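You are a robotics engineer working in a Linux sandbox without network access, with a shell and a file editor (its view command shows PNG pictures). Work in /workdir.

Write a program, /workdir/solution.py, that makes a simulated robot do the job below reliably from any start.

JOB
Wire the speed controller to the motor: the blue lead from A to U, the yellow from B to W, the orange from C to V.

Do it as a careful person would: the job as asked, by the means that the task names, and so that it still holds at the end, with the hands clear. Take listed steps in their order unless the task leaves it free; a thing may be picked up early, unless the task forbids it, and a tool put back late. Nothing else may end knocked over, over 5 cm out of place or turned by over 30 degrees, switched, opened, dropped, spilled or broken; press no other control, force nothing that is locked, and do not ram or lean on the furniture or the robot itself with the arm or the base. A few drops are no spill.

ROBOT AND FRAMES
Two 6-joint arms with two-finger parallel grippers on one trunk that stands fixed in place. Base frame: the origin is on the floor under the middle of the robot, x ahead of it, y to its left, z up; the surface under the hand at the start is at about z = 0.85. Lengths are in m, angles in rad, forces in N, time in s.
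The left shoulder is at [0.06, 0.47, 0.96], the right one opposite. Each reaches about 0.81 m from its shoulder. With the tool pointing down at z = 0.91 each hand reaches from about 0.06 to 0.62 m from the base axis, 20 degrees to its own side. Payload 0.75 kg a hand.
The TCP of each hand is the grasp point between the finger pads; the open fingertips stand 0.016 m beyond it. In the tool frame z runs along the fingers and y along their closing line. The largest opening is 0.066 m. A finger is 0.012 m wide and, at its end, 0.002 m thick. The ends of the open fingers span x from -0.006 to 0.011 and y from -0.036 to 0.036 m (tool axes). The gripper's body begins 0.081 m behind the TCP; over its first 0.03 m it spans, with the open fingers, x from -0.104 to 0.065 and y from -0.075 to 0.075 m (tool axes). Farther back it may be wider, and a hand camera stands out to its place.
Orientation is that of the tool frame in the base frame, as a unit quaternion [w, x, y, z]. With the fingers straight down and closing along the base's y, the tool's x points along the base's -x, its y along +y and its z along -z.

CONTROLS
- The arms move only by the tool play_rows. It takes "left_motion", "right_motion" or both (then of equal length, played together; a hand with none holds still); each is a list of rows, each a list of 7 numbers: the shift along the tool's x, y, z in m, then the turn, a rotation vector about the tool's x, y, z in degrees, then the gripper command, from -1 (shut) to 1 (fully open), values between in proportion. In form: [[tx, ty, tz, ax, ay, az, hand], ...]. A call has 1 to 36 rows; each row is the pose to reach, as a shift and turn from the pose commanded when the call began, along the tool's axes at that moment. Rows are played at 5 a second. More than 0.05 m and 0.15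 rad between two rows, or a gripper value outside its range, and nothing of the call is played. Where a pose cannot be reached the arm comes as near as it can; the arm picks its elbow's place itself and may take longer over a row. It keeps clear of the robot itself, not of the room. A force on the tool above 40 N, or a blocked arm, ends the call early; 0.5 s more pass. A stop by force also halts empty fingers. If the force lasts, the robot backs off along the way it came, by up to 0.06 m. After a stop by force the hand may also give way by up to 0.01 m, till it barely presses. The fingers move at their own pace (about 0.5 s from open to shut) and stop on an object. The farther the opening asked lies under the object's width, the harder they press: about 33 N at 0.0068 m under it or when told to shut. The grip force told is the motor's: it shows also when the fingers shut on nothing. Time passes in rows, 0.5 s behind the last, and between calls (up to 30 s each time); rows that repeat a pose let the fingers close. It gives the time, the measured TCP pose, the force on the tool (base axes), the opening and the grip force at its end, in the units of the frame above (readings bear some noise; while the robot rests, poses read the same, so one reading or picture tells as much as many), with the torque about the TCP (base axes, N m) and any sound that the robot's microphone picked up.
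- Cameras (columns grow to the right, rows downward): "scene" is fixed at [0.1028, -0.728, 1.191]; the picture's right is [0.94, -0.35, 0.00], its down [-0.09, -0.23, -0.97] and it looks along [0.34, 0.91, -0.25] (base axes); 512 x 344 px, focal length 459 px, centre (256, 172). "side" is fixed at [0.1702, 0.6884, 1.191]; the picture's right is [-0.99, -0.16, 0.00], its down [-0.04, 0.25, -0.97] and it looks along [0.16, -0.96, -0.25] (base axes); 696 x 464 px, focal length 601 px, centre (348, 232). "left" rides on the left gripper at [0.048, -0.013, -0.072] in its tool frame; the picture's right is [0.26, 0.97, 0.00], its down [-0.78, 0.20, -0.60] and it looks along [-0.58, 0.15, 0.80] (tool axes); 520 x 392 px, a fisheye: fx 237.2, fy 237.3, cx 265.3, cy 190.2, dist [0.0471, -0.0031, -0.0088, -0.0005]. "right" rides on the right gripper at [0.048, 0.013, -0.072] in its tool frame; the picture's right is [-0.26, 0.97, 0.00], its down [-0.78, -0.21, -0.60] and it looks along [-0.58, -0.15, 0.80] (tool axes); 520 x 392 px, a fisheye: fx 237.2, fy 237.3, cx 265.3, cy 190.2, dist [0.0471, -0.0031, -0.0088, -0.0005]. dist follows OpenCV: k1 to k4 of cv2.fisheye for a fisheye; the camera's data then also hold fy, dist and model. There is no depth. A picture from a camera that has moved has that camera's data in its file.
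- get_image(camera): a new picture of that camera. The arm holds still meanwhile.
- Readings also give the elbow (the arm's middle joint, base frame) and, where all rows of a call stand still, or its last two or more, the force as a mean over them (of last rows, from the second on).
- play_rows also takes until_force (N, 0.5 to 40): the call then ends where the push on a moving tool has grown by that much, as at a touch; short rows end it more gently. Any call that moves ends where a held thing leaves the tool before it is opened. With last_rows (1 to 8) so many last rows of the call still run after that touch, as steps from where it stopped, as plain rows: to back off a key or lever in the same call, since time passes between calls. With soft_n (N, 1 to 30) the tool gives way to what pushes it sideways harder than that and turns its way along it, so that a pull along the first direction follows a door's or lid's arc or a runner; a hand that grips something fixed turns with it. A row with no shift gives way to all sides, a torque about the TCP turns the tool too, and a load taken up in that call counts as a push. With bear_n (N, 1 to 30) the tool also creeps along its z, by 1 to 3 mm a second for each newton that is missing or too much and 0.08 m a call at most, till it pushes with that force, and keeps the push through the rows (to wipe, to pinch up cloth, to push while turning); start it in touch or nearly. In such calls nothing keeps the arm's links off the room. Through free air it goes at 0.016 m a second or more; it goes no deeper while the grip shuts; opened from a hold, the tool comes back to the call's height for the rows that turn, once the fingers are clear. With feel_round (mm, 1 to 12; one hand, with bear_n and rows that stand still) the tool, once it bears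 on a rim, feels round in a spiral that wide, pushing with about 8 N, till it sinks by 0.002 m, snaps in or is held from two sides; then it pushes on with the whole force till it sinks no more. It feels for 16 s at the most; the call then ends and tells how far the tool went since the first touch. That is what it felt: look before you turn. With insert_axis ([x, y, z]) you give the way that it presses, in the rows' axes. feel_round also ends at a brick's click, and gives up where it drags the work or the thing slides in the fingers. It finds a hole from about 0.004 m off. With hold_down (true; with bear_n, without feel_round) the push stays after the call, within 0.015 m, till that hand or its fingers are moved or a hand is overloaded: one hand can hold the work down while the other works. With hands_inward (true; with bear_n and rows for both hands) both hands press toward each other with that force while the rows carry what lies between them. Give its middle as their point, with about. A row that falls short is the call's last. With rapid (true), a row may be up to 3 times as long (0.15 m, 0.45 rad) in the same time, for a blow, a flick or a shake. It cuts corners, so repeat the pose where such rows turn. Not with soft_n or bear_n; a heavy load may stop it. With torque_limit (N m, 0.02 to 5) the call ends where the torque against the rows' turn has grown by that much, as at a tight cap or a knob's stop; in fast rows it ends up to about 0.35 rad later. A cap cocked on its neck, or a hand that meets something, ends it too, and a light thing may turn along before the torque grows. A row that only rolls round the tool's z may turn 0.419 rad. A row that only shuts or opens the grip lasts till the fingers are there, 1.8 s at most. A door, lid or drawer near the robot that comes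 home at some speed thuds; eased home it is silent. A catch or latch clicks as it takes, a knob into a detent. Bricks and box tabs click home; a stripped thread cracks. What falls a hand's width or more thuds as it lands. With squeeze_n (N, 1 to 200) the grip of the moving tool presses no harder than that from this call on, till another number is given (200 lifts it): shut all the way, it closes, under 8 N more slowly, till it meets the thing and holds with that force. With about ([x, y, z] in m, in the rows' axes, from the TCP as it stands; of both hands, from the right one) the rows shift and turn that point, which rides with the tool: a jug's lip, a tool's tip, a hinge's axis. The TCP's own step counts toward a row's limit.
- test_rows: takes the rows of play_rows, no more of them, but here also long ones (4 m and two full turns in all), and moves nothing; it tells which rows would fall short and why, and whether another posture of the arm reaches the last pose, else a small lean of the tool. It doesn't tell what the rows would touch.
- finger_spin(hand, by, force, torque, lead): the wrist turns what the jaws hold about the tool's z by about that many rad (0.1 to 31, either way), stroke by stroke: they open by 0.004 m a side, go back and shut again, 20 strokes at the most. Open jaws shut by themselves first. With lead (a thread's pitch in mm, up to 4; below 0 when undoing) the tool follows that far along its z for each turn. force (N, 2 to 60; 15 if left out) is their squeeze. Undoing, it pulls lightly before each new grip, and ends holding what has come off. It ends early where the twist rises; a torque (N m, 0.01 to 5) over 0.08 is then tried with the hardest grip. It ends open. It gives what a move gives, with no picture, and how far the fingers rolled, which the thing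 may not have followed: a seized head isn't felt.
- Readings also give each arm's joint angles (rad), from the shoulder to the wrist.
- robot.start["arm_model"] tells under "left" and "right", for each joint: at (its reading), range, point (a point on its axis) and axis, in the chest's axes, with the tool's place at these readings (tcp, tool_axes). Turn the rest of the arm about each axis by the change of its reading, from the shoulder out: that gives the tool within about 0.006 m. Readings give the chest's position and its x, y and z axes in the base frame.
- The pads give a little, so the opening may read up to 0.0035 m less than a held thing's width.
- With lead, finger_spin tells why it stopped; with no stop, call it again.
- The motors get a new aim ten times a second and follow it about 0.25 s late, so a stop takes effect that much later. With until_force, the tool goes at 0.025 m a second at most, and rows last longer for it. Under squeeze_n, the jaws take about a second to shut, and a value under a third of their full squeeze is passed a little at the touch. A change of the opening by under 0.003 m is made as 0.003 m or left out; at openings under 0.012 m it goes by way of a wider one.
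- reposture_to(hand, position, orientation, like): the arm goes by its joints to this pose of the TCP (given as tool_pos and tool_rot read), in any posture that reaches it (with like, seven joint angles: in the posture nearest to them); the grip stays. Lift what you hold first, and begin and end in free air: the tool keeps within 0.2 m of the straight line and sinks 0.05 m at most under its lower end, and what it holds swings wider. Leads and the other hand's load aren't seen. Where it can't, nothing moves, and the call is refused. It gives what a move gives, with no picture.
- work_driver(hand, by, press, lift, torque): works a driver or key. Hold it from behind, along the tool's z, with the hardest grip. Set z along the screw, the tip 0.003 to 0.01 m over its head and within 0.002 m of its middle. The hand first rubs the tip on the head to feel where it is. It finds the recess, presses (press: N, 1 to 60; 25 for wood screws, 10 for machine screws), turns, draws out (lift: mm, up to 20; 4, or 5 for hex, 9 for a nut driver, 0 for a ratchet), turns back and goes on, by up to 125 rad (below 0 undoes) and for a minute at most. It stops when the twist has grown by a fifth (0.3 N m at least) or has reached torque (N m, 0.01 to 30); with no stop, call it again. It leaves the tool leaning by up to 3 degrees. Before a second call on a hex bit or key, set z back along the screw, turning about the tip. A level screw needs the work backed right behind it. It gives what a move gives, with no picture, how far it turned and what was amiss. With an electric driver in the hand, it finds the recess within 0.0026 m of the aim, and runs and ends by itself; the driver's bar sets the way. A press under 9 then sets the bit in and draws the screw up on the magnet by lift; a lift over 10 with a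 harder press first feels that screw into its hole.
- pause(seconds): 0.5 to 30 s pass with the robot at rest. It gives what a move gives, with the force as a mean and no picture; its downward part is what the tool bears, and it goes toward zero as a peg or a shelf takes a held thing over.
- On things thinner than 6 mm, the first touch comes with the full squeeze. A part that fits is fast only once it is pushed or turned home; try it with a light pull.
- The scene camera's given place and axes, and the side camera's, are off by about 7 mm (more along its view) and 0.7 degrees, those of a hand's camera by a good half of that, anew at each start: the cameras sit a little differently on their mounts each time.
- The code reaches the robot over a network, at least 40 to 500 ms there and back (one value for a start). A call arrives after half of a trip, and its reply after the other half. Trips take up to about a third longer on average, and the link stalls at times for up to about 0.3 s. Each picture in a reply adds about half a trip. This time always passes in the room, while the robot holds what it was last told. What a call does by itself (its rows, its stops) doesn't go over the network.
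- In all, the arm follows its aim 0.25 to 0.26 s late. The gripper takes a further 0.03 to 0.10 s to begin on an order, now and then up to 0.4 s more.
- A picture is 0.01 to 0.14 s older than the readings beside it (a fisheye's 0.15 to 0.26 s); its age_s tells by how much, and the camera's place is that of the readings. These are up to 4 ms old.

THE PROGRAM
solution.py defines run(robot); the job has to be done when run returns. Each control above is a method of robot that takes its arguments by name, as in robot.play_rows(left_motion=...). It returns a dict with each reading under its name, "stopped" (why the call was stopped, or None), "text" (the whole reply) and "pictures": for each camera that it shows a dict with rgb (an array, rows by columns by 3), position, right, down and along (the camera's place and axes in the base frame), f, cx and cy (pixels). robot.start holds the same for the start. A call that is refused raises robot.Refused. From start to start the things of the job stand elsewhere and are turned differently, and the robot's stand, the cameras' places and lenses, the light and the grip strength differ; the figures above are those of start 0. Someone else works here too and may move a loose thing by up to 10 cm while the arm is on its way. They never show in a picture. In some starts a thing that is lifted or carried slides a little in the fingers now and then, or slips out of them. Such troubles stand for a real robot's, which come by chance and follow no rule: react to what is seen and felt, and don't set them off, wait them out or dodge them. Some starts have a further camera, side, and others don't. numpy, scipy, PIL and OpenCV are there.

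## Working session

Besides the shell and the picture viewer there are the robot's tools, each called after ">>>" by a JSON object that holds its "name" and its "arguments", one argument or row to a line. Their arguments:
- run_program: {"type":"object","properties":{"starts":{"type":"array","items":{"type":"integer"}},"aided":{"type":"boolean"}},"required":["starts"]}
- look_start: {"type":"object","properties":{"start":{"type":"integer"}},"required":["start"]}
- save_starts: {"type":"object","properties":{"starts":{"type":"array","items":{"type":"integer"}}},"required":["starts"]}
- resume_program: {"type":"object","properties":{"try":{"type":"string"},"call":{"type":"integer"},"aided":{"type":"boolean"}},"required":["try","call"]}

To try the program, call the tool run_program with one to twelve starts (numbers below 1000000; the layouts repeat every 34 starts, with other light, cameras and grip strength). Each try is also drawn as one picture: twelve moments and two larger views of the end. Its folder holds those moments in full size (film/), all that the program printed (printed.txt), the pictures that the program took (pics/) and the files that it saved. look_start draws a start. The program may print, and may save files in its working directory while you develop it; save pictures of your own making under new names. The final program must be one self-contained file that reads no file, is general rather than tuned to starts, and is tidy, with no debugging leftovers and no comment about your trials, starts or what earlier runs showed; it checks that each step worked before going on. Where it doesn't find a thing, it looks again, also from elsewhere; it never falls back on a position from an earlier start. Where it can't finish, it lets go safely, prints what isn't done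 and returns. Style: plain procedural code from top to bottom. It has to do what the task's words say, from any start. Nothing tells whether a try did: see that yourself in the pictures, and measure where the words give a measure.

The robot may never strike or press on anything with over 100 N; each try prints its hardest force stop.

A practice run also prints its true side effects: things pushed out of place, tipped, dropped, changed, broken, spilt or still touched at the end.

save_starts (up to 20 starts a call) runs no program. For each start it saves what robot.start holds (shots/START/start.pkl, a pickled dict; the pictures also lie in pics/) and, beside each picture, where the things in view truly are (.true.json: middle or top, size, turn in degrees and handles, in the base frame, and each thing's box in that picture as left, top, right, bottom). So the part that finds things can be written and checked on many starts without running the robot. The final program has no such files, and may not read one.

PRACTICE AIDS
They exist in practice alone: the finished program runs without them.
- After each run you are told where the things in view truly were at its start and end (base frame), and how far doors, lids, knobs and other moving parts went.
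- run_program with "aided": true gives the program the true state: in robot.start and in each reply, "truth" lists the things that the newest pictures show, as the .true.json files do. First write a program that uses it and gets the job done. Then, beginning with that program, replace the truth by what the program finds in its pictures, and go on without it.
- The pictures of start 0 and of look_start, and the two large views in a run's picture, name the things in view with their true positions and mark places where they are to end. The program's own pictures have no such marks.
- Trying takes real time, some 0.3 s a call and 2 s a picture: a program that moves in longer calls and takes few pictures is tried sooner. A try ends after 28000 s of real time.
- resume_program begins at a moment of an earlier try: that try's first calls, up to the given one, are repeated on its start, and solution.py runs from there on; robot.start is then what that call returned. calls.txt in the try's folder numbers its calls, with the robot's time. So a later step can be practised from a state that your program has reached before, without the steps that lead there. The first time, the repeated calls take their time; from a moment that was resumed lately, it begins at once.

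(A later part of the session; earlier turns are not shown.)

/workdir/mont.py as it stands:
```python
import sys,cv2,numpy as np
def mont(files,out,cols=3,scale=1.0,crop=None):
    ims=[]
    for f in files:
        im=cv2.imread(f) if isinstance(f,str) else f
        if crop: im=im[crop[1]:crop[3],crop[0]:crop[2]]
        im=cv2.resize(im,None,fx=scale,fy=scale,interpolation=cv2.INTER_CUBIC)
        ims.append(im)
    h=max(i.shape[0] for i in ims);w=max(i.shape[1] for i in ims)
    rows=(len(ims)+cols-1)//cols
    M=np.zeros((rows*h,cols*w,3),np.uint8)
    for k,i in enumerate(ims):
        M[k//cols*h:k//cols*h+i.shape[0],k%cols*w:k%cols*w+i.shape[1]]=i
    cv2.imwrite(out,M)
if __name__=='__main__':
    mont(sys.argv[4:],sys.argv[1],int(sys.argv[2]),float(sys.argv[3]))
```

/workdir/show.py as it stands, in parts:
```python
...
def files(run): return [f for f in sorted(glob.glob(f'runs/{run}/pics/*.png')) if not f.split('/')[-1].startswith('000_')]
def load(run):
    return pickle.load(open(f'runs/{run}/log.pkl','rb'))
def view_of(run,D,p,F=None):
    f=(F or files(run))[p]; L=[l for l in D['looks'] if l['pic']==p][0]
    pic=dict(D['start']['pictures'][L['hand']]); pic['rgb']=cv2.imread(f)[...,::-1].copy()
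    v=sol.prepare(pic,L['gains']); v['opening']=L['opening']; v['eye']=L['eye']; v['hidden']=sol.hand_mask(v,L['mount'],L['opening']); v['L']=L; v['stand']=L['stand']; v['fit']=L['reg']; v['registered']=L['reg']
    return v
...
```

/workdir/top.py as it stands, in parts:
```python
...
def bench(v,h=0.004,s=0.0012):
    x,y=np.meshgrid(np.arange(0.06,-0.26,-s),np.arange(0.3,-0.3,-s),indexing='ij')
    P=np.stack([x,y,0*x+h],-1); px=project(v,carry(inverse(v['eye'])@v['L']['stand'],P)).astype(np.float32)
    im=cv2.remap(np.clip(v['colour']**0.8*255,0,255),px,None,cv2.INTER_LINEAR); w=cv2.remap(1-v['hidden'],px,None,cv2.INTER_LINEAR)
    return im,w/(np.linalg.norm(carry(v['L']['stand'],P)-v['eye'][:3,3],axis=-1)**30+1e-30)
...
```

```bash
cd /workdir && cat src/g_planning.py src/h_handling.py
```

```text
# ------------------------------------------------------------------ choosing grips and places

GRIP_BEHIND, CORD_BEHIND, TILTS = 0.014, 0.045, (0.26, 0.44)
STAND_MIDDLE, STAND_HALF = np.array([0.031, 0, 0.03]), np.array([0.033, 0.155, 0.037])
PLUG_HALF = np.array([0.017, 0.012, 0.006])
CORD, ARCH_MARGIN = 0.245, 0.014
HOVER, APPROACH, OVER_SOCKET = 0.07, 0.028, 0.04


def level(pose):
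    return frame(pose[:3, 3], turn(heading(pose) * Z))


def inserter(cell, name):
    return cell["arms"][name in "UVW"]


def open_sockets(cell, colour):
    return [name for name in LEADS[colour] if name not in cell["plugged"]]


def grip_on(tilt, roll=0.0, behind=GRIP_BEHIND):
    """The tool in the frame of a lying plug, with the fingertips down on the bench."""
    depth = (TIP_BACK[0] * np.sin(tilt) + TIP_BACK[2] * np.cos(tilt) - 0.006) / np.cos(tilt)
    return frame(-behind * X, hand_axes(0, tilt, roll)) @ frame(-depth * Z)


def in_socket(cell, name, gap):
    """A plug's pose in line with a socket, with its shoulder this far from the face."""
    return stand_pose(cell) @ frame(SOCKETS[name] - gap * X)


def at_socket(cell, name, gap, held, roll):
    return in_socket(cell, name, gap) @ frame(rotation=turn(roll * X)) @ inverse(held)


def on_top(cell, spot, height):
    """The tool pose with the shut fingertips this high over a spot (y, yaw, tilt, roll) on the stand."""
    return stand_pose(cell) @ frame((0.011, spot[0], TOP + height), hand_axes(*spot[1:])) @ frame(-TIP_BACK)


def room_at_stand(cell, tool, spheres=HAND_SPHERES):
    """The hand's least distance from the stand and the plugs in it."""
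    centres = carry(inverse(stand_pose(cell)) @ tool, spheres[:, :3])
    boxes = [(STAND_MIDDLE, STAND_HALF)] + [(SOCKETS[name] - PLUG_HALF[0] * X, PLUG_HALF) for name in cell["plugged"]]
    return min((np.linalg.norm(np.maximum(np.abs(centres - middle) - half, 0), axis=1) - spheres[:, 3]).min()
               for middle, half in boxes)


def under_leads(cell, points):
    """Whether each point lies inside the arch that a finished lead makes before the stand, or close to it."""
    x, y, _ = np.moveaxis(carry(inverse(stand_pose(cell)), points), -1, 0)
    inside = np.zeros(x.shape, bool)
    for colour, names in LEADS.items():
        if not open_sockets(cell, colour):
            left, right = (SOCKETS[name][1] for name in names)
            across = np.abs(2 * y - left - right) / (left - right + 2 * ARCH_MARGIN)
            out = np.maximum(-x - BODY - CONE, 0) / (0.38 * np.sqrt(CORD ** 2 - (left - right) ** 2) + ARCH_MARGIN)
            inside |= across ** 2.5 + out ** 2.5 < 1
    return inside


def way_out(cell, points, direction):
    """How far these points have to go in this direction to be clear of the finished leads."""
    distances = np.arange(0, 0.13, 0.004)
    return distances[under_leads(cell, points + distances[:, None, None] * direction).any(1).argmin()]


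def run_up(cell, plug, behind=GRIP_BEHIND):
    """How far behind their place at a lying plug the fingers have to come down, so as not to land inside an arch."""
    fingers = carry(level(plug), [(0.008 - behind, y, 0) for y in (-0.016, 0.016)])
    return way_out(cell, fingers, -level(plug)[:3, 0])


def reaches(cell, arm, tool, margin):
    """Whether the arm reaches this pose and the one from which it comes down on it."""
    return all(joints_for(cell, arm, shifted(tool, height * Z), margin=margin) is not None for height in (HOVER, 0))


def choose_grip(cell, arm, plug, tilts, behind=GRIP_BEHIND):
    """The (tilt, roll, behind) at which this arm can take a lying plug, or None."""
    start = -run_up(cell, plug, behind) * level(plug)[:3, 0]
    for roll, tilt in product((0, 0.17, -0.17, 0.33, -0.33), tilts):
        tool = level(plug) @ grip_on(tilt, roll, behind)
        has_room = room_at_stand(cell, tool) > 0.002
        if has_room and reaches(cell, arm, tool, 0.7) and reaches(cell, arm, shifted(tool, start), 0.5):
            return tilt, roll, behind
    return None


def plan_insertion(cell, name):
    """The grip's tilt, the roll at the socket and the spot where the other hand holds the stand, or None."""
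    arm = inserter(cell, name)
    helper, side = other_arm(cell, arm), arm["side"]
    beside = any(0 < side * (SOCKETS[other][1] - SOCKETS[name][1]) < 0.04 for other in cell["plugged"])
    pushes, holds = [], []
    for tilt, roll in product(TILTS, (0.1, 0.22, 0.35) if beside else (0.1, 0.22, 0.35, 0.5)):
        tools = [shifted(at_socket(cell, name, gap, inverse(grip_on(tilt)), -side * roll), height * Z)
                 for gap, height in ((0, 0), (APPROACH, OVER_SOCKET))]
        joints = [joints_for(cell, arm, tool) for tool in tools]
        if all(q is not None for q in joints):
            spheres = [np.concatenate(part) for part in zip(*[hand_spheres(cell, arm, q) for q in joints])]
            pushes.append((0.06 * (tilt - TILTS[0]) + 0.015 * roll, tilt, -side * roll, spheres))
    for y, yaw, tilt, roll in product((0.04, -0.04, -0.085), (0, 0.45, 0.87, 1.3), (0.26, 0.44, 0.6), (0, 0.26, 0.5)):
        spot = (side * y, side * yaw, tilt, side * roll)
        joints = [joints_for(cell, helper, on_top(cell, spot, height)) for height in (0, 0.05)]
        if all(q is not None for q in joints) and room_at_stand(cell, on_top(cell, spot, 0), HAND_SPHERES[3:]) > 0.008:
            holds.append((0.15 * (0.04 - y) + 0.01 * (tilt + roll), spot, hand_spheres(cell, helper, joints[0])))
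    plans = [(push_cost + hold_cost - min(gap, 0.025), (tilt, roll, spot))
             for (push_cost, tilt, roll, pushing), (hold_cost, spot, holding) in product(pushes, holds)
             for gap in [gap_between(pushing, holding)] if gap > 0.008]
    return min(plans)[1] if plans else None


def crowding(views, colour, poses):
    """How much of the bench round each of these plug poses the other leads cover."""
    around = np.array([(x, y, 0) for x in np.arange(-0.05, 0.02, 0.004) for y in np.arange(-0.028, 0.03, 0.004)])
    weights = np.exp(-(around[:, 1] / 0.02) ** 2) * np.where(around[:, 0] < -0.03, 0.4, 1)
    fields = [np.maximum.reduce([view[other] for other in LEADS if other != colour]) for view in views]
    shown = [patch_values(view, field, inverse(view["eye"]) @ poses, around) for view, field in zip(views, fields)]
    return np.max(shown, 0) @ weights / weights.sum()


def choose_place(cell, views, colour, name, plug, partner, arm, grip):
    """A free place where arm can lay a plug for the socket's own hand, within the cord's span of its partner.

    Gives its cost and its pose, or None."""
    grid = np.meshgrid(np.arange(-0.135, -0.06, 0.01), np.arange(-0.22, 0.22, 0.01), np.arange(-0.6, 0.61, 0.3))
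    grid = np.stack(grid, -1).reshape(-1, 3)
    poses, taker = stand_pose(cell) @ frames(np.insert(grid, [2, 2, 2], [RADIUS, 0, 0], 1)), inserter(cell, name)
    cost = 6 * crowding(views, colour, poses) + 0.03 * np.abs(grid[:, 2])
    cost += 0.3 * np.linalg.norm(poses[:, :2, 3] - plug[:2, 3], axis=1)
    cost += 5 * under_leads(cell, (poses @ [0.008, 0, 0, 1])[:, :3])
    other_name = LEADS[colour].replace(name, "")
    cost += 10 * np.maximum(0.04 - taker["side"] * (grid[:, 1] - SOCKETS[other_name][1]), 0)
    if partner is not None:
        too_far = np.maximum(np.linalg.norm(poses[:, :2, 3] - partner[:2, 3], axis=1) - SPAN, 0)
        cost += too_far * (200 if other_name in cell["plugged"] else 2)
    for margin in (1.6, 1.0):
        for k in np.argsort(cost + 10 * (taker["side"] * poses[:, 1, 3] < -0.15))[:500]:
            taking = poses[k] @ grip_on(TILTS[0], -0.17 * taker["side"])
            if reaches(cell, arm, poses[k] @ grip_on(*grip), 0.7) and reaches(cell, taker, taking, margin):
                return cost[k] + 1.6 - margin, poses[k]
    return None


# ------------------------------------------------------------------ taking and laying plugs

# A held plug may slide along itself and pitch about the pads, but hardly move otherwise.
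PIVOT = np.eye(6) + GRIP_BEHIND * np.block([[np.zeros((3, 3)), np.cross(X, np.eye(3)).T * -1], [np.zeros((3, 6))]])
HELD, TIPPED = (PIVOT @ variances(0.004, 0.0004, 0.00015, 1e-4, pitch, 0.006) @ PIVOT.T for pitch in (0.04, 0.1))
PICK_OPENING, RELEASE_OPENING, LEAD_IN, MOST_PITCH = 0.026, 0.021, 0.01, 0.23
FOREMOST = np.array([(-0.028, 0, 0.023), (-0.008, -0.016, 0.01), (-0.008, 0.016, 0.01)])


def refind_plug(view, colour, guess, spread):
    """A lying plug's pose near where it is thought to be, or None."""
    score = lambda x, smooth: plug_scores(view, colour, guess @ frames(x))
    x, best = search(score, variances(spread, spread, 1e-4, 1e-4, 1e-4, 20 * spread), (1500, 500, 300))
    pose, share = slide_plug(view, colour, shifted(nudged(guess, x), (BENCH + RADIUS - guess[2, 3]) * Z / 2), LYING)
    return pose if best > 0.15 and share > 0.33 and best + share > 0.85 else None


def grips_plug(arm):
    return arm["asked"] == 0 and 0.0085 < arm["opening"] < 0.0135


def see_held(cell, arm, colour, view):
    """Updates the held plug's pose in the tool frame from this view; tells whether it is still held well."""
    tool = tool_pose(cell, arm)
    taken = tool @ arm["taken"]
    pose, share = slide_plug(view, colour, taken, HELD, offset(arm["taken"], shifted(arm["held"], -arm["farther"])))
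    tipped, tipped_share = max((fit_plug(view, colour, taken, TIPPED, PIVOT @ (-0.003 * pitch, 0, 0, 0, -pitch, 0))
                                for pitch in (-0.2, 0.2, 0.4)), key=lambda fit: fit[1])
    slipped = abs(offset(taken, tipped)[4]) > MOST_PITCH and tipped_share > share + 0.05
    arm["held"] = shifted(inverse(tool) @ (tipped if slipped else pose), arm["farther"])
    return share > 0.3 and grips_plug(arm) and not slipped


def tip_height(cell, arm):
    """How high the lower fingertip is over the bench."""
    tips = [finger_points(TIP_BACK, side, arm["opening"]) for side in (-1, 1)]
    return carry(tool_pose(cell, arm), tips)[:, 2].min() - BENCH


def straddle(cell, arm, colour, plug, grip):
    """Brings the open fingers astride a lying plug, sliding in from behind, under any lead that arches over it.

    Gives the plug's pose as last seen, or None if the fingers aren't in place."""
    grasp = lambda height, back=0.0: shifted(level(plug) @ frame(fix - back * X) @ grip_on(*grip), height * Z)
    miss = lambda: offset(level(plug), tool_pose(cell, arm) @ inverse(grip_on(*grip)))
    stand_aside(cell, other_arm(cell, arm))
    arm["asked"], back, fix = PICK_OPENING, max(run_up(cell, plug, grip[2]), LEAD_IN), np.zeros(3)
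    for height, spread in ((HOVER, 0.012), (0.016, 0.004)):
        if not move(cell, arm, within_reach(cell, arm, grasp(height, back))):
            return None
        seen = refind_plug(look(cell, arm), colour, plug, spread)
        if seen is None and height == HOVER:
            return None
        plug = plug if seen is None else seen
    allowed = np.array([0.0025, 0.004, 0.12]) * (1 if grip[2] == GRIP_BEHIND else 2)
    for leeway, height in ((1, 0.007), (1.3, 0.011), (1.4, 0.012), (1.5, 0.012)):
        down = min(0, BENCH + RADIUS - plug[2, 3]) - 0.003
        if not move(cell, arm, grasp(height, back), grasp(0.75 * height), grasp(down), pace=0.008, free=False):
            return None
        fix, back = fix - miss()[:3] * (0.7, 0.7, 0), LEAD_IN
        view = look(cell, arm)
        seen = refind_plug(view, colour, plug, 0.003)
        if seen is not None:
            # The fingertips stand on the bench, which tells how far from the camera the plug truly lies.
            middle = carry(seen, -GRIP_BEHIND * X)
            ray = middle - view["eye"][:3, 3]
            plug = shifted(seen, ray / ray[2] * (BENCH + tip_height(cell, arm) + RADIUS - middle[2]))
        if (np.abs(miss()[[0, 1, 5]]) < leeway * allowed).all():
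            if arm["load"][2] > 15:
                lean(cell, arm, -7 * Z)
            return plug
        move(cell, arm, shifted(tool_pose(cell, arm), 0.012 * Z), pace=0.008, free=False)
    return None


def close_on(cell, arm, plug):
    """Shuts the fingers, which centre the plug and turn it into line, and keeps its pose in the tool frame."""
    set_opening(cell, arm, 0)
    to_tool = inverse(tool_pose(cell, arm))
    held = to_tool @ level(plug)
    along, middle = unit(held[:3, 0] * (1, 0, 1)), carry(to_tool @ plug, -GRIP_BEHIND * X)
    middle -= held[:3, 1] * middle[1] / held[1, 1]
    arm["taken"] = arm["held"] = frame(middle + GRIP_BEHIND * along, np.array([along, Y, np.cross(along, Y)]).T)
    arm["farther"] = np.zeros(3)


def withdraw(cell, arm):
    """Backs out from under the finished leads before rising, so that no cord rides up on the fingers or the pin."""
    tool, back = tool_pose(cell, arm), -stand_pose(cell)[:3, 0]
    distance = way_out(cell, carry(tool, FOREMOST), back)
    arm["lifted_at"] = shifted(tool, distance * back)
    heights = (0.003, HOVER) if distance else (HOVER,)
    if tip_height(cell, arm) < HOVER / 2:
        way = [within_reach(cell, arm, shifted(arm["lifted_at"], height * Z)) for height in heights]
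        move(cell, arm, *way, pace=0.015)


def let_go(cell, arm):
    set_opening(cell, arm, RELEASE_OPENING)
    rise(cell, arm)


def set_down(cell, arm, place):
    """Carries what the fingers hold over the leads to this tool pose, round the stand's end if need be, and lets go."""
    rise(cell, arm, place[2, 3] + HOVER - BENCH)
    carry_to(cell, arm, shifted(place, HOVER * Z))
    move(cell, arm, shifted(place, -0.001 * Z), pace=0.012, free=False)
    let_go(cell, arm)


def put_back(cell, arm):
    """Ends a try that went wrong: whatever the fingers still hold is set down where it was lifted."""
    if arm["asked"] == 0 and arm["opening"] > 0.002:
        set_down(cell, arm, arm["lifted_at"])
    else:
        let_go(cell, arm)


def carry_to(cell, arm, goal):
    """Carries the held plug to a tool pose, round the stand's end if it was lying beside it."""
    stand, tool = stand_pose(cell), tool_pose(cell, arm)
    x, y, _ = carry(inverse(stand) @ tool @ arm["held"], PIN * X)
    beside = [shifted(tool, -(x + 0.04) * stand[:3, 0])] if x > -0.01 and abs(y) > OUTER else []
    return move(cell, arm, *beside, goal, pace=0.02)


def pick(cell, arm, colour, plug, grip):
    """Takes a lying plug by its body and lifts it; tells whether it is held. If not, the hand ends empty."""
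    plug = straddle(cell, arm, colour, plug, grip)
    if plug is not None:
        close_on(cell, arm, plug)
        if not grips_plug(arm):
            set_opening(cell, arm, PICK_OPENING)
    withdraw(cell, arm)
    held = grips_plug(arm) and see_held(cell, arm, colour, look(cell, arm))
    cell["misses"] = 0 if held else cell["misses"] + 1
    if not held:
        put_back(cell, arm)
    return held


def draw_out(cell, colour, plug):
    """Drags a plug back by its cord, away from whatever hinders the fingers; tells whether a hand could try."""
    back = -level(plug)[:3, 0]
    shift = max(way_out(cell, plug[None, :3, 3], back), 0.035) * back
    if carry(inverse(stand_pose(cell)), plug[:3, 3] + shift)[0] < -0.16:
        return False
    for arm in sorted(cell["arms"], key=lambda arm: -arm["side"] * plug[1, 3]):
        grip = choose_grip(cell, arm, plug, TILTS, CORD_BEHIND)
        if grip:
            if straddle(cell, arm, colour, plug, grip) is not None:
                set_opening(cell, arm, 0)
                move(cell, arm, shifted(tool_pose(cell, arm), shift + 0.003 * Z), pace=0.012, free=False)
                set_opening(cell, arm, PICK_OPENING)
            withdraw(cell, arm)
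            cell["misses"] = 0
            return True
    return False


# ------------------------------------------------------------------ plugging in

SWEEP_HEIGHTS = (-0.001, -0.0032, 0.0012, -0.001, -0.0052, 0.0032)
FIRST_FORCES, FIRM_FORCES, SHOVING_FORCES = (9, 13), (17, 21, 25), (17, 23, 28, 32)
HOLDING, NECK_BEHIND = np.array([-6, 0, -26]), BODY + 0.008


def press_stand(cell, helper, spot):
    """Holds the stand down with the other hand's fingertips; tells whether they bear on it."""
    helper["asked"] = 0
    aloof = within_reach(cell, helper, shifted(on_top(cell, spot, 0.04), -0.07 * on_top(cell, spot, 0)[:3, 2]))
    if not move(cell, helper, aloof, pace=BRISK) or not move(cell, helper, on_top(cell, spot, 0.025)):
        return False
    look(cell, helper)
    move(cell, helper, on_top(cell, spot, 0.012), on_top(cell, spot, -0.003), pace=0.01, free=False)
    lean(cell, helper, stand_pose(cell)[:3, :3] @ HOLDING)
    unsettle_stand(cell, 0.0005, 0.004)
    return helper["load"][2] > 15


def release_stand(cell, helper, spot):
    if apart(tool_pose(cell, helper), on_top(cell, spot, 0)) < 0.05:
        if helper["load"][2] > 10:
            lean(cell, helper, np.zeros(3))
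        tool = tool_pose(cell, helper)
        move(cell, helper, within_reach(cell, helper, shifted(tool, 0.04 * Z - 0.07 * tool[:3, 2])), free=False)


def pin_offset(cell, arm, name):
    """Where the held pin's tip is from the socket's mouth, in the stand's axes."""
    return carry(inverse(in_socket(cell, name, 0)) @ tool_pose(cell, arm) @ arm["held"], PIN * X)


def enter(cell, arm, colour, name, roll, height):
    """Draws the pin's tip across the socket with a light push, so that it drops in.

    Tells whether it did, or None if the plug or the stand was lost."""
    def goal(depth, aside):
        shift = stand_pose(cell)[:3, :3] @ (0, -arm["side"] * aside, height)
        return shifted(at_socket(cell, name, PIN - depth, arm["held"], roll), shift)
    if not move(cell, arm, goal(PIN - APPROACH, -0.004), goal(-0.004, -0.004), pace=0.008):
        return None
    view = look(cell, arm)
    if view["stand gone"] or not see_held(cell, arm, colour, view):
        return None
    glide(cell, arm, 4 * stand_pose(cell)[:3, 0], [goal(0, aside) for aside in np.linspace(-0.0045, 0.0055, 14)])
    if not see_held(cell, arm, colour, look(cell, arm)):
        return None
    tip = pin_offset(cell, arm, name)
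    if -arm["side"] * tip[1] - 2 * tip[0] < 0.002:
        return True
    # The tip bears on the face, which tells how far from the camera the plug truly is.
    ray = carry(arm["held"], PIN * X) - arm["mount"][:3, 3]
    fix = -0.7 * np.clip(tip[0], -0.005, 0.005) * ray / (ray @ arm["held"][:3, 0])
    arm["farther"], arm["held"] = arm["farther"] + fix, shifted(arm["held"], fix)
    return False


def back_off(cell, arm, name):
    """Draws the pin straight back until its tip is clear of the face."""
    lean(cell, arm, np.zeros(3))
    distance = max(pin_offset(cell, arm, name)[0] + 0.009, 0.002)
    move(cell, arm, shifted(tool_pose(cell, arm), -distance * stand_pose(cell)[:3, 0]), pace=0.008, free=False)


def push(cell, arm, roll, forces):
    """Rocks the plug about its pin, so that it can't jam, and pushes with one force after another till it snaps in."""
    helper, angles = other_arm(cell, arm), np.linspace(0, 2 * np.pi, 15)
    holding, start = tool_pose(cell, helper), tool_pose(cell, arm)
    rocking = [frame(rotation=turn((0, 0.055 * np.sin(angle), 0.02 * np.sin(2 * angle)))) for angle in angles]
    for force in forces:
        astray = apart(start, tool_pose(cell, arm)) > 0.016 or apart(holding, tool_pose(cell, helper)) > 0.008
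        if "snap" in cell["heard"] or astray:
            break
        axes = (stand_pose(cell) @ frame(rotation=turn(roll * X)))[:3, :3]
        pivot = arm["held"] @ frame(0.011 * X)
        centre = frame((tool_pose(cell, arm) @ pivot)[:3, 3], axes)
        if not glide(cell, arm, force * axes[:, 0], [centre @ rock @ inverse(pivot) for rock in rocking]):
            break


def ease_off(cell, arm):
    lean(cell, arm, 2 * stand_pose(cell)[:3, 0])
    unsettle_stand(cell, 0.002, 0.015)


def push_home(cell, arm, colour, name, roll):
    """Pushes a pin that seems to have found its socket; tells whether it went in, to the snap or short of it."""
    depth = pin_offset(cell, arm, name)[0]
    push(cell, arm, roll, FIRST_FORCES)
    inside, travel = "snap" in cell["heard"], pin_offset(cell, arm, name)[0] - depth
    if not inside:
        see_held(cell, arm, colour, look(cell, arm))
        inside = grips_plug(arm) and pin_offset(cell, arm, name)[0] > (0.005 if travel > 0.0035 else 0.007)
    if inside:
        push(cell, arm, roll, FIRM_FORCES)
    ease_off(cell, arm)
    return inside


def seat(cell, arm, colour, name, roll, spot):
    """Seeks the socket at one height after another and pushes the plug in; tells whether it sticks in the socket."""
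    for height in SWEEP_HEIGHTS:
        cell["heard"] = ""
        entered = enter(cell, arm, colour, name, roll, height)
        if "snap" in cell["heard"] or entered and push_home(cell, arm, colour, name, roll):
            return True
        back_off(cell, arm, name)
        held = entered is False or see_held(cell, arm, colour, look(cell, arm))
        if entered and pin_offset(cell, arm, name)[0] > 0.004:
            return True
        if entered is None or not held or apart(tool_pose(cell, other_arm(cell, arm)), on_top(cell, spot, 0)) > 0.012:
            break
    return False


def insert(cell, arm, colour, name, roll, spot):
    """Brings the held plug down before its socket, over the other leads, and seats it. The hands end empty."""
    helper = other_arm(cell, arm)
    over = lambda: shifted(at_socket(cell, name, APPROACH, arm["held"], roll), OVER_SOCKET * Z)
    if carry_to(cell, arm, over()):
        view = look(cell, arm, wary=True)
        ready = view["fit"] and see_held(cell, arm, colour, view) and apart(tool_pose(cell, arm), over()) < 0.022
        if ready and press_stand(cell, helper, spot) and seat(cell, arm, colour, name, roll, spot):
            set_opening(cell, arm, RELEASE_OPENING)
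            if "snap" in cell["heard"]:
                cell["plugged"][name] = colour
    release_stand(cell, helper, spot)
    put_back(cell, arm)


def shove(cell, name, colour, gap, plan):
    """Pushes home a plug that sticks out of its socket, holding it by the neck so that the fingers bear on its body."""
    arm, (tilt, roll, spot) = inserter(cell, name), plan
    helper = other_arm(cell, arm)
    arm["held"] = inverse(grip_on(tilt, 0, NECK_BEHIND))
    grasp = lambda height: shifted(at_socket(cell, name, gap, arm["held"], roll), height * Z)
    stand_aside(cell, helper)
    rise(cell, arm)
    arm["asked"], cell["heard"] = RELEASE_OPENING, ""
    cell["checked"].add(name)
    if move(cell, arm, grasp(OVER_SOCKET)) and look(cell, arm)["fit"] and press_stand(cell, helper, spot):
        for height in (0.016, 0):
            move(cell, arm, grasp(height + 0.006), grasp(height), pace=0.008)
            look(cell, arm)
        set_opening(cell, arm, 0)
        if arm["opening"] > 0.003:
            push(cell, arm, roll, SHOVING_FORCES)
            ease_off(cell, arm)
        if "snap" in cell["heard"]:
            cell["plugged"][name] = colour
        set_opening(cell, arm, RELEASE_OPENING)
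    release_stand(cell, helper, spot)
    rise(cell, arm)
```

```bash
cd /workdir && cat top3.py | head -40; cat show.py | head -40; ls runs/027_start76 runs/027_start76/pics | head -30; tail -60 runs/027_start8012/trace.txt | cut -c1-200
```

```text
"""top3.py RUN k... RUN k...: small bench maps"""
import sys,numpy as np,cv2,show
from top import *
ims=[]
for a in sys.argv[1:]:
    if 'start' in a: run=a; D=show.load(run); F=show.files(run); continue
    for k in (range(len(D['cells'])) if a=='all' else [int(a)]):
        if k>=len(D['cells']): continue
        call,col,idx,cell=D['cells'][k]
        if len(F)<D['npic']: F=[sorted(__import__('glob').glob(f'runs/{run}/pics/*.png'))[0]]*(D['npic']-len(F))+F
        F=F[len(F)-D['npic']:]
        parts=[bench(show.view_of(run,D,D['looks'][i]['pic'],F),s=0.0016) for i in idx]
        best=np.argmax([w for _,w in parts],0); im=np.zeros_like(parts[0][0])
        for j,(p,_) in enumerate(parts): im[best==j]=p[best==j]
        im=im[...,::-1].astype(np.uint8).copy(); cv2.putText(im,f"{run[1:3]}/{run[9:]} #{k} c{call} {''.join(cell['plugged'])}",(4,194),0,0.5,(255,255,255),1); ims.append(im)
mont(ims,'v/a.png',4)
"""show.py RUN p1 p2 ... [-c cols] [-s scale] [-z x0,y0,x1,y1] [-f]: program pictures by index, with fits drawn"""
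import sys,glob,json,pickle,numpy as np,cv2,sol
from mont import mont
def files(run): return [f for f in sorted(glob.glob(f'runs/{run}/pics/*.png')) if not f.split('/')[-1].startswith('000_')]
def load(run):
    return pickle.load(open(f'runs/{run}/log.pkl','rb'))
def view_of(run,D,p,F=None):
    f=(F or files(run))[p]; L=[l for l in D['looks'] if l['pic']==p][0]
    pic=dict(D['start']['pictures'][L['hand']]); pic['rgb']=cv2.imread(f)[...,::-1].copy()
    v=sol.prepare(pic,L['gains']); v['opening']=L['opening']; v['eye']=L['eye']; v['hidden']=sol.hand_mask(v,L['mount'],L['opening']); v['L']=L; v['stand']=L['stand']; v['fit']=L['reg']; v['registered']=L['reg']
    return v
def draw(im,v,T,P,c,s):
    for u in sol.project(v,sol.carry(sol.inverse(v['eye'])@T,P)):
        if np.abs(u).max()<3000: cv2.circle(im,(int(((u[0]+.5)*s-.5)*8),int(((u[1]+.5)*s-.5)*8)),9,c,-1,cv2.LINE_AA,3)
if __name__=='__main__':
    a=sys.argv[1:]; opt=lambda k,d:(a.pop(a.index(k)+1),a.remove(k))[0] if k in a else d
    cols=int(opt('-c',2)); s=float(opt('-s',1.3)); z=opt('-z',None); fits='-f' in a
    if fits: a.remove('-f')
    run=a[0]; D=load(run); F=files(run); ims=[]
    for p in map(int,a[1:]):
        im=cv2.resize(cv2.imread(F[p]),None,fx=s,fy=s,interpolation=cv2.INTER_CUBIC)
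        if fits and any(l['pic']==p for l in D['looks']):
            v=view_of(run,D,p,F); L=v['L']
            for a_,b_,_,_ in sol.STAND_EDGES: draw(im,v,L['stand'],sol.between(a_,b_,8),(0,255,0),s)
            for col,pose,share in L['fits']:
                if share>0.3: draw(im,v,pose,sol.plug_outline(sol.carry(sol.inverse(pose),v['eye'][:3,3]))[0],(255,0,255),s)
        if z: x0,y0,x1,y1=[int(float(t)*s) for t in z.split(',')]; im=im[y0:y1,x0:x1].copy()
        cv2.putText(im,str(p),(4,18),0,0.6,(0,255,255),2); ims.append(im)
    mont(ims,'v/a.png',cols)
runs/027_start76:
calls.txt
film
film.png
log.pkl
pics
printed.txt
solution.py
trace.txt

runs/027_start76/pics:
000_left.json
000_left.png
000_right.json
000_right.png
000_scene.json
000_scene.png
000_side.json
000_side.png
003_left.json
003_left.png
006_left.json
006_left.png
010_right.json
010_right.png
012_right.json
012_right.png
016_left.json
016_left.png
019_left.json
[170 p53 350s]       shut on 0.0064
[171 p53 355s]       push True 0.7F-18,3,-1 helper [ 0.1 -0.1 -0.1]
[180 p55 373s] SURVEY UAB stand [403.5  71.2   9.8]
[180 p55 373s]    yellow (-85,-34,8 -32d)
[180 p55 373s]   pick r (-85,-34,8 -32d) (0.26, 0.17) run-up 36
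[199 p62 403s]   insert W 0.1 (-0.04, -1.3, 0.26, -0.5)
[206 p64 420s]       press True [10.8 -5.3 25.2] [  9.9 -39.1  57.8]
[210 p66 427s]       tip [ 4.6  2.1 -2.4] [ 3.1 -0.1 -0.2] sh 0.92 36 [-4.3 -5.6 -1.8]
[212 p66 436s]       push False 5.3F-5,-1,-4 9.7F-10,-1,-5 helper [-0.  -0.1 -0.1]
[214 p67 441s]       push True 2.7F-16,-3,-3 helper [0.  0.1 0. ]
[220 p67 451s]     seated
[224 p69 459s] SURVEY UABW stand [402.5  70.2   7.7]
[224 p69 459s]    orange (-20,113,8 46d) (-51,55,8 -27d)
[224 p69 459s]   DRAW OUT (-51,55,8 -27d)
[233 p72 476s]       shut on 0.0017
[236 p72 482s]   drawn True
[241 p74 492s] SURVEY UABW stand [403.3  69.8   9.8]
[241 p74 492s]    orange (-35,114,8 40d) (-116,70,8 -52d)
[241 p74 492s]   DRAW OUT (-35,114,8 40d)
[255 p79 523s]       shut on 0.0017
[258 p79 530s]   drawn True
[261 p80 534s]       unreg l 0.18/104 s0
[263 p81 540s]       unreg r 0.35/91 s0
[263 p81 540s]       STAND JUMP [-34.4 -11.4 220.5]
[272 p84 561s] find_stand True [375.5  55.2 217.9]
[277 p86 572s]       gap A nan 
[277 p86 572s] SURVEY UABW stand [374.7  55.8 225. ]
[277 p86 572s]    orange (-69,132,7 -114d) (-22,90,7 -42d)
[277 p86 572s]   DRAW OUT (-22,90,7 -42d)
[282 p88 584s]       slid 0.46>0.71 -1mm
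[284 p89 588s]       slid 0.00>0.40 3mm
[284 p89 588s]       refind failed 0.003 0.4
[287 p90 592s]       slid 0.08>0.31 -2mm
[287 p90 592s]       refind failed 0.003 0.31
[289 p90 600s]       shut on 0.0029
[292 p90 606s]   drawn True
[297 p92 616s] SURVEY UABW stand [370.8  57.  229.3]
[305 p96 633s]    orange (-83,116,7 -113d) (-39,91,7 156d) EXTRA VIEWS 6
[305 p96 633s]   DRAW OUT (-39,91,7 156d)
[305 p96 633s]   drawn False
[305 p96 633s]   pick l (-83,116,7 -113d) (0.26, 0.0) run-up 24
[319 p101 659s]   insert C -0.22 (-0.04, 1.3, 0.44, 0.0)
[327 p103 682s]       press True [ 7.4  5.5 28.6] [ 12.3 -39.3  57.9]
[331 p105 689s]       tip [4.2 0.9 0.3] [ 3.4 -0.9  0.4] sh 0.71 51 [-9.5  9.8  2. ]
[333 p105 698s]       push False 6.1F-6,1,-5 8.0F-11,3,-3 helper [-0.  0. -0.]
[334 p106 698s]       pitched 0.96 0.0106 pitch 0.12
[335 p106 703s]       push True 4.3F-14,2,-4 helper [-0.  -0.  -0.1]
[341 p106 714s]     seated
[345 p108 722s] SURVEY UABWC stand [362.8  60.6 239.2]
[353 p112 739s]    orange (-6,98,5 77d) EXTRA VIEWS 6
[353 p112 739s]   DRAW OUT (-6,98,5 77d)
[353 p112 739s]   drawn False
[353 p112 739s] NOTHING TO TRY
[357 p114 749s] SURVEY UABWC stand [360.8  60.7 240.2]
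[365 p118 766s]    orange (-6,98,5 78d) EXTRA VIEWS 6
[365 p118 766s]   DRAW OUT (-6,98,5 78d)
[365 p118 766s]   drawn False
[365 p118 766s] NOTHING TO TRY
[369 p120 776s] SURVEY UABWC stand [360.   61.1 239.7]
[371 p120 784s] real 1833 cpu 147
```

```bash
cd /workdir && python3 top3.py 027_start76 all && cp v/a.png v/b.png && python3 top3.py 027_start8012 all
```

```text
(no output)
```

View /workdir/v/b.png

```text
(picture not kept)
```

View /workdir/v/a.png

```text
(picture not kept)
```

```bash
cd /workdir && cat top.py | head -30; cat > top4.py <<'EOF'
"""top4.py COLOUR PREFIX...: bench map at the first step of that colour, for every run"""
import sys,glob,numpy as np,cv2,show
from top import *
ims=[]
for pre in sys.argv[2:]:
  for d in sorted(glob.glob('runs/'+pre+'*'),key=lambda d:int(d.split('start')[-1])%34):
    run=d[5:]
    try: D=show.load(run); F=show.files(run)
    except Exception as e: print(run,e); continue
    if len(F)<D['npic']: print(run,'pics missing'); continue
    ks=[k for k,c in enumerate(D['cells']) if c[1]==sys.argv[1]]
    if not ks: continue
    call,col,idx,cell=D['cells'][ks[0]]
    F=F[len(F)-D['npic']:]
    parts=[bench(show.view_of(run,D,D['looks'][i]['pic'],F),s=0.002) for i in idx]
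    best=np.argmax([w for _,w in parts],0); im=np.zeros_like(parts[0][0])
    for j,(p,_) in enumerate(parts): im[best==j]=p[best==j]
    im=im[...,::-1].astype(np.uint8).copy(); cv2.putText(im,f"{run[1:3]}/{run[9:]} L{int(run[9:])%34}",(4,154),0,0.5,(255,255,255),1); ims.append(im)
mont(ims,'v/a.png',5)
EOF
python3 top4.py orange 023 024 025 026 027
```

```text
"""top.py RUN k1 k2 ...: bench maps (stand frame) of survey k; x up, y left"""
import sys,numpy as np,cv2,sol,show
from sol import *
from mont import mont
def bench(v,h=0.004,s=0.0012):
    x,y=np.meshgrid(np.arange(0.06,-0.26,-s),np.arange(0.3,-0.3,-s),indexing='ij')
    P=np.stack([x,y,0*x+h],-1); px=project(v,carry(inverse(v['eye'])@v['L']['stand'],P)).astype(np.float32)
    im=cv2.remap(np.clip(v['colour']**0.8*255,0,255),px,None,cv2.INTER_LINEAR); w=cv2.remap(1-v['hidden'],px,None,cv2.INTER_LINEAR)
    return im,w/(np.linalg.norm(carry(v['L']['stand'],P)-v['eye'][:3,3],axis=-1)**30+1e-30)
if __name__=='__main__':
    ims=[]; cols=3
    for a in sys.argv[1:]:
        if 'start' in a: run=a; D=show.load(run); F=show.files(run); continue
        for k in (range(len(D['cells'])) if a=='all' else [int(a)]):
            call,col,idx,cell=D['cells'][k]
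            parts=[bench(show.view_of(run,D,D['looks'][i]['pic'],F)) for i in idx]
            best=np.argmax([w for _,w in parts],0); im=np.zeros_like(parts[0][0])
            for j,(p,_) in enumerate(parts): im[best==j]=p[best==j]
            im=im[...,::-1].astype(np.uint8).copy(); cv2.putText(im,f"{run[4:]} #{k} {col} {''.join(cell['plugged'])}",(4,260),0,0.5,(255,255,255),1); ims.append(im)
    mont(ims,'v/a.png',cols)Traceback (most recent call last):
  File "/workdir/top4.py", line 19, in <module>
    mont(ims,'v/a.png',5)
    ~~~~^^^^^^^^^^^^^^^^^
  File "/workdir/mont.py", line 9, in mont
    h=max(i.shape[0] for i in ims);w=max(i.shape[1] for i in ims)
ValueError: max() iterable argument is empty
```

View /workdir/v/a.png

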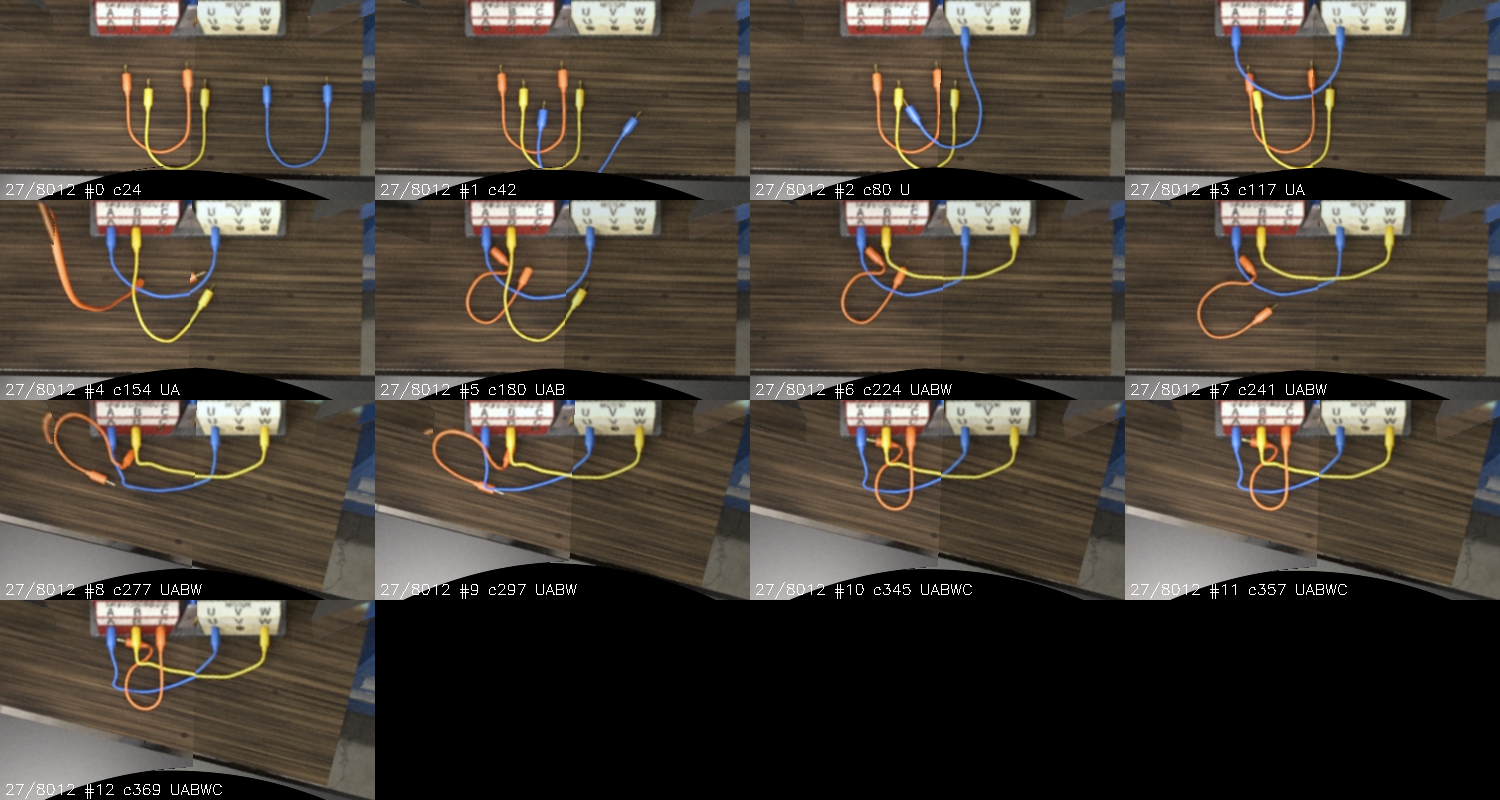

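```bash
cd /workdir && python3 - <<'EOF'
import show
D=show.load('027_start76')
print([(c[0],c[1],c[2]) for c in D['cells']][:3], D['npic'], len(show.files('027_start76')))
EOF
sed -i "s/ks=\[k for k,c in enumerate(D\['cells'\]) if c\[1\]==sys.argv\[1\]\]/ks=[k for k,c in enumerate(D['cells']) if len(c[3]['plugged'])>=int(sys.argv[1])]/" top4.py && python3 top4.py 4 023 024 025 026 027
```

```text
[(24, '', [2, 3]), (42, '', [8, 9]), (80, '', [20, 21])] 116 116
```

View /workdir/v/a.png

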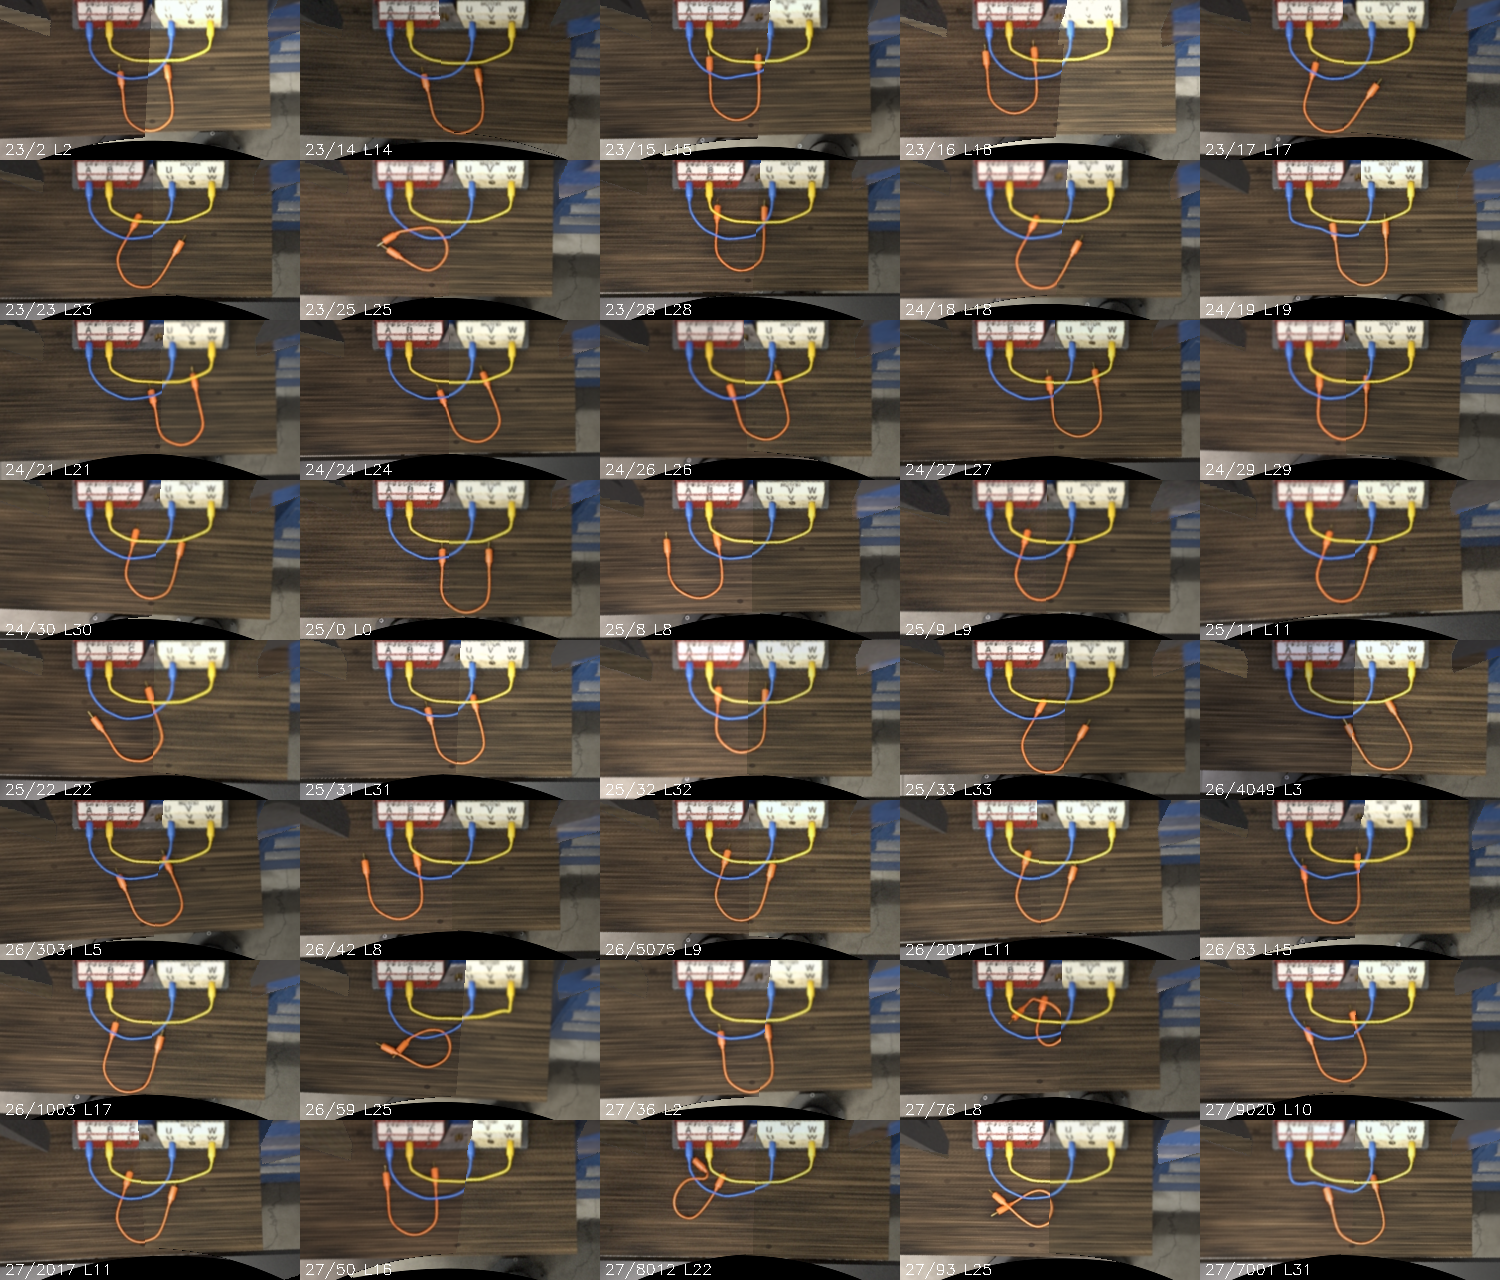

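```bash
cd /workdir && python3 show.py 027_start76 45 46 47 48 49 50 52 53 54 -c 3 -s 1.0 && cp v/a.png v/b.png && python3 show.py 027_start8012 38 39 40 41 42 43 45 46 47 -c 3 -s 1.0; grep -n "p3[6-9]\|p4[0-9]" runs/027_start8012/trace.txt | cut -c1-160
```

```text
26:[117 p37 235s] SURVEY UA stand [404.   70.1  11.4]
27:[117 p37 235s]    yellow (-87,91,8 10d) (-85,-29,8 -3d)
28:[117 p37 235s]   pick l (-87,91,8 10d) (0.26, 0.0) run-up 24
29:[127 p41 253s]   insert B -0.35 (0.04, 0.87, 0.6, 0.5)
30:[134 p43 270s]       press True [13.4 10.1 28.8] [11.7 41.8 59.6]
31:[138 p45 277s]       tip [4.1 0.6 0.2] [ 3.3  0.5 -0.4] sh 0.96 71 [-7.2  6.4  0.3]
32:[140 p45 285s]       push False 2.8F-10,2,-3 4.3F-12,0,-6 helper [-0.2 -0.1 -0.1]
33:[144 p46 298s]       push False 2.4F-15,1,-4 4.3F-19,0,0 7.5F-23,1,-1 helper [ 0.1 -0.6 -0.1]
34:[150 p46 309s]     NOT SEATED
35:[157 p49 326s]       gap B 2.5 close
36:[157 p49 326s] SURVEY UA stand [404.8  71.4   2.9] {'B': np.float64(0.002513750307991114)}
37:[157 p49 326s]   SHOVE B
```

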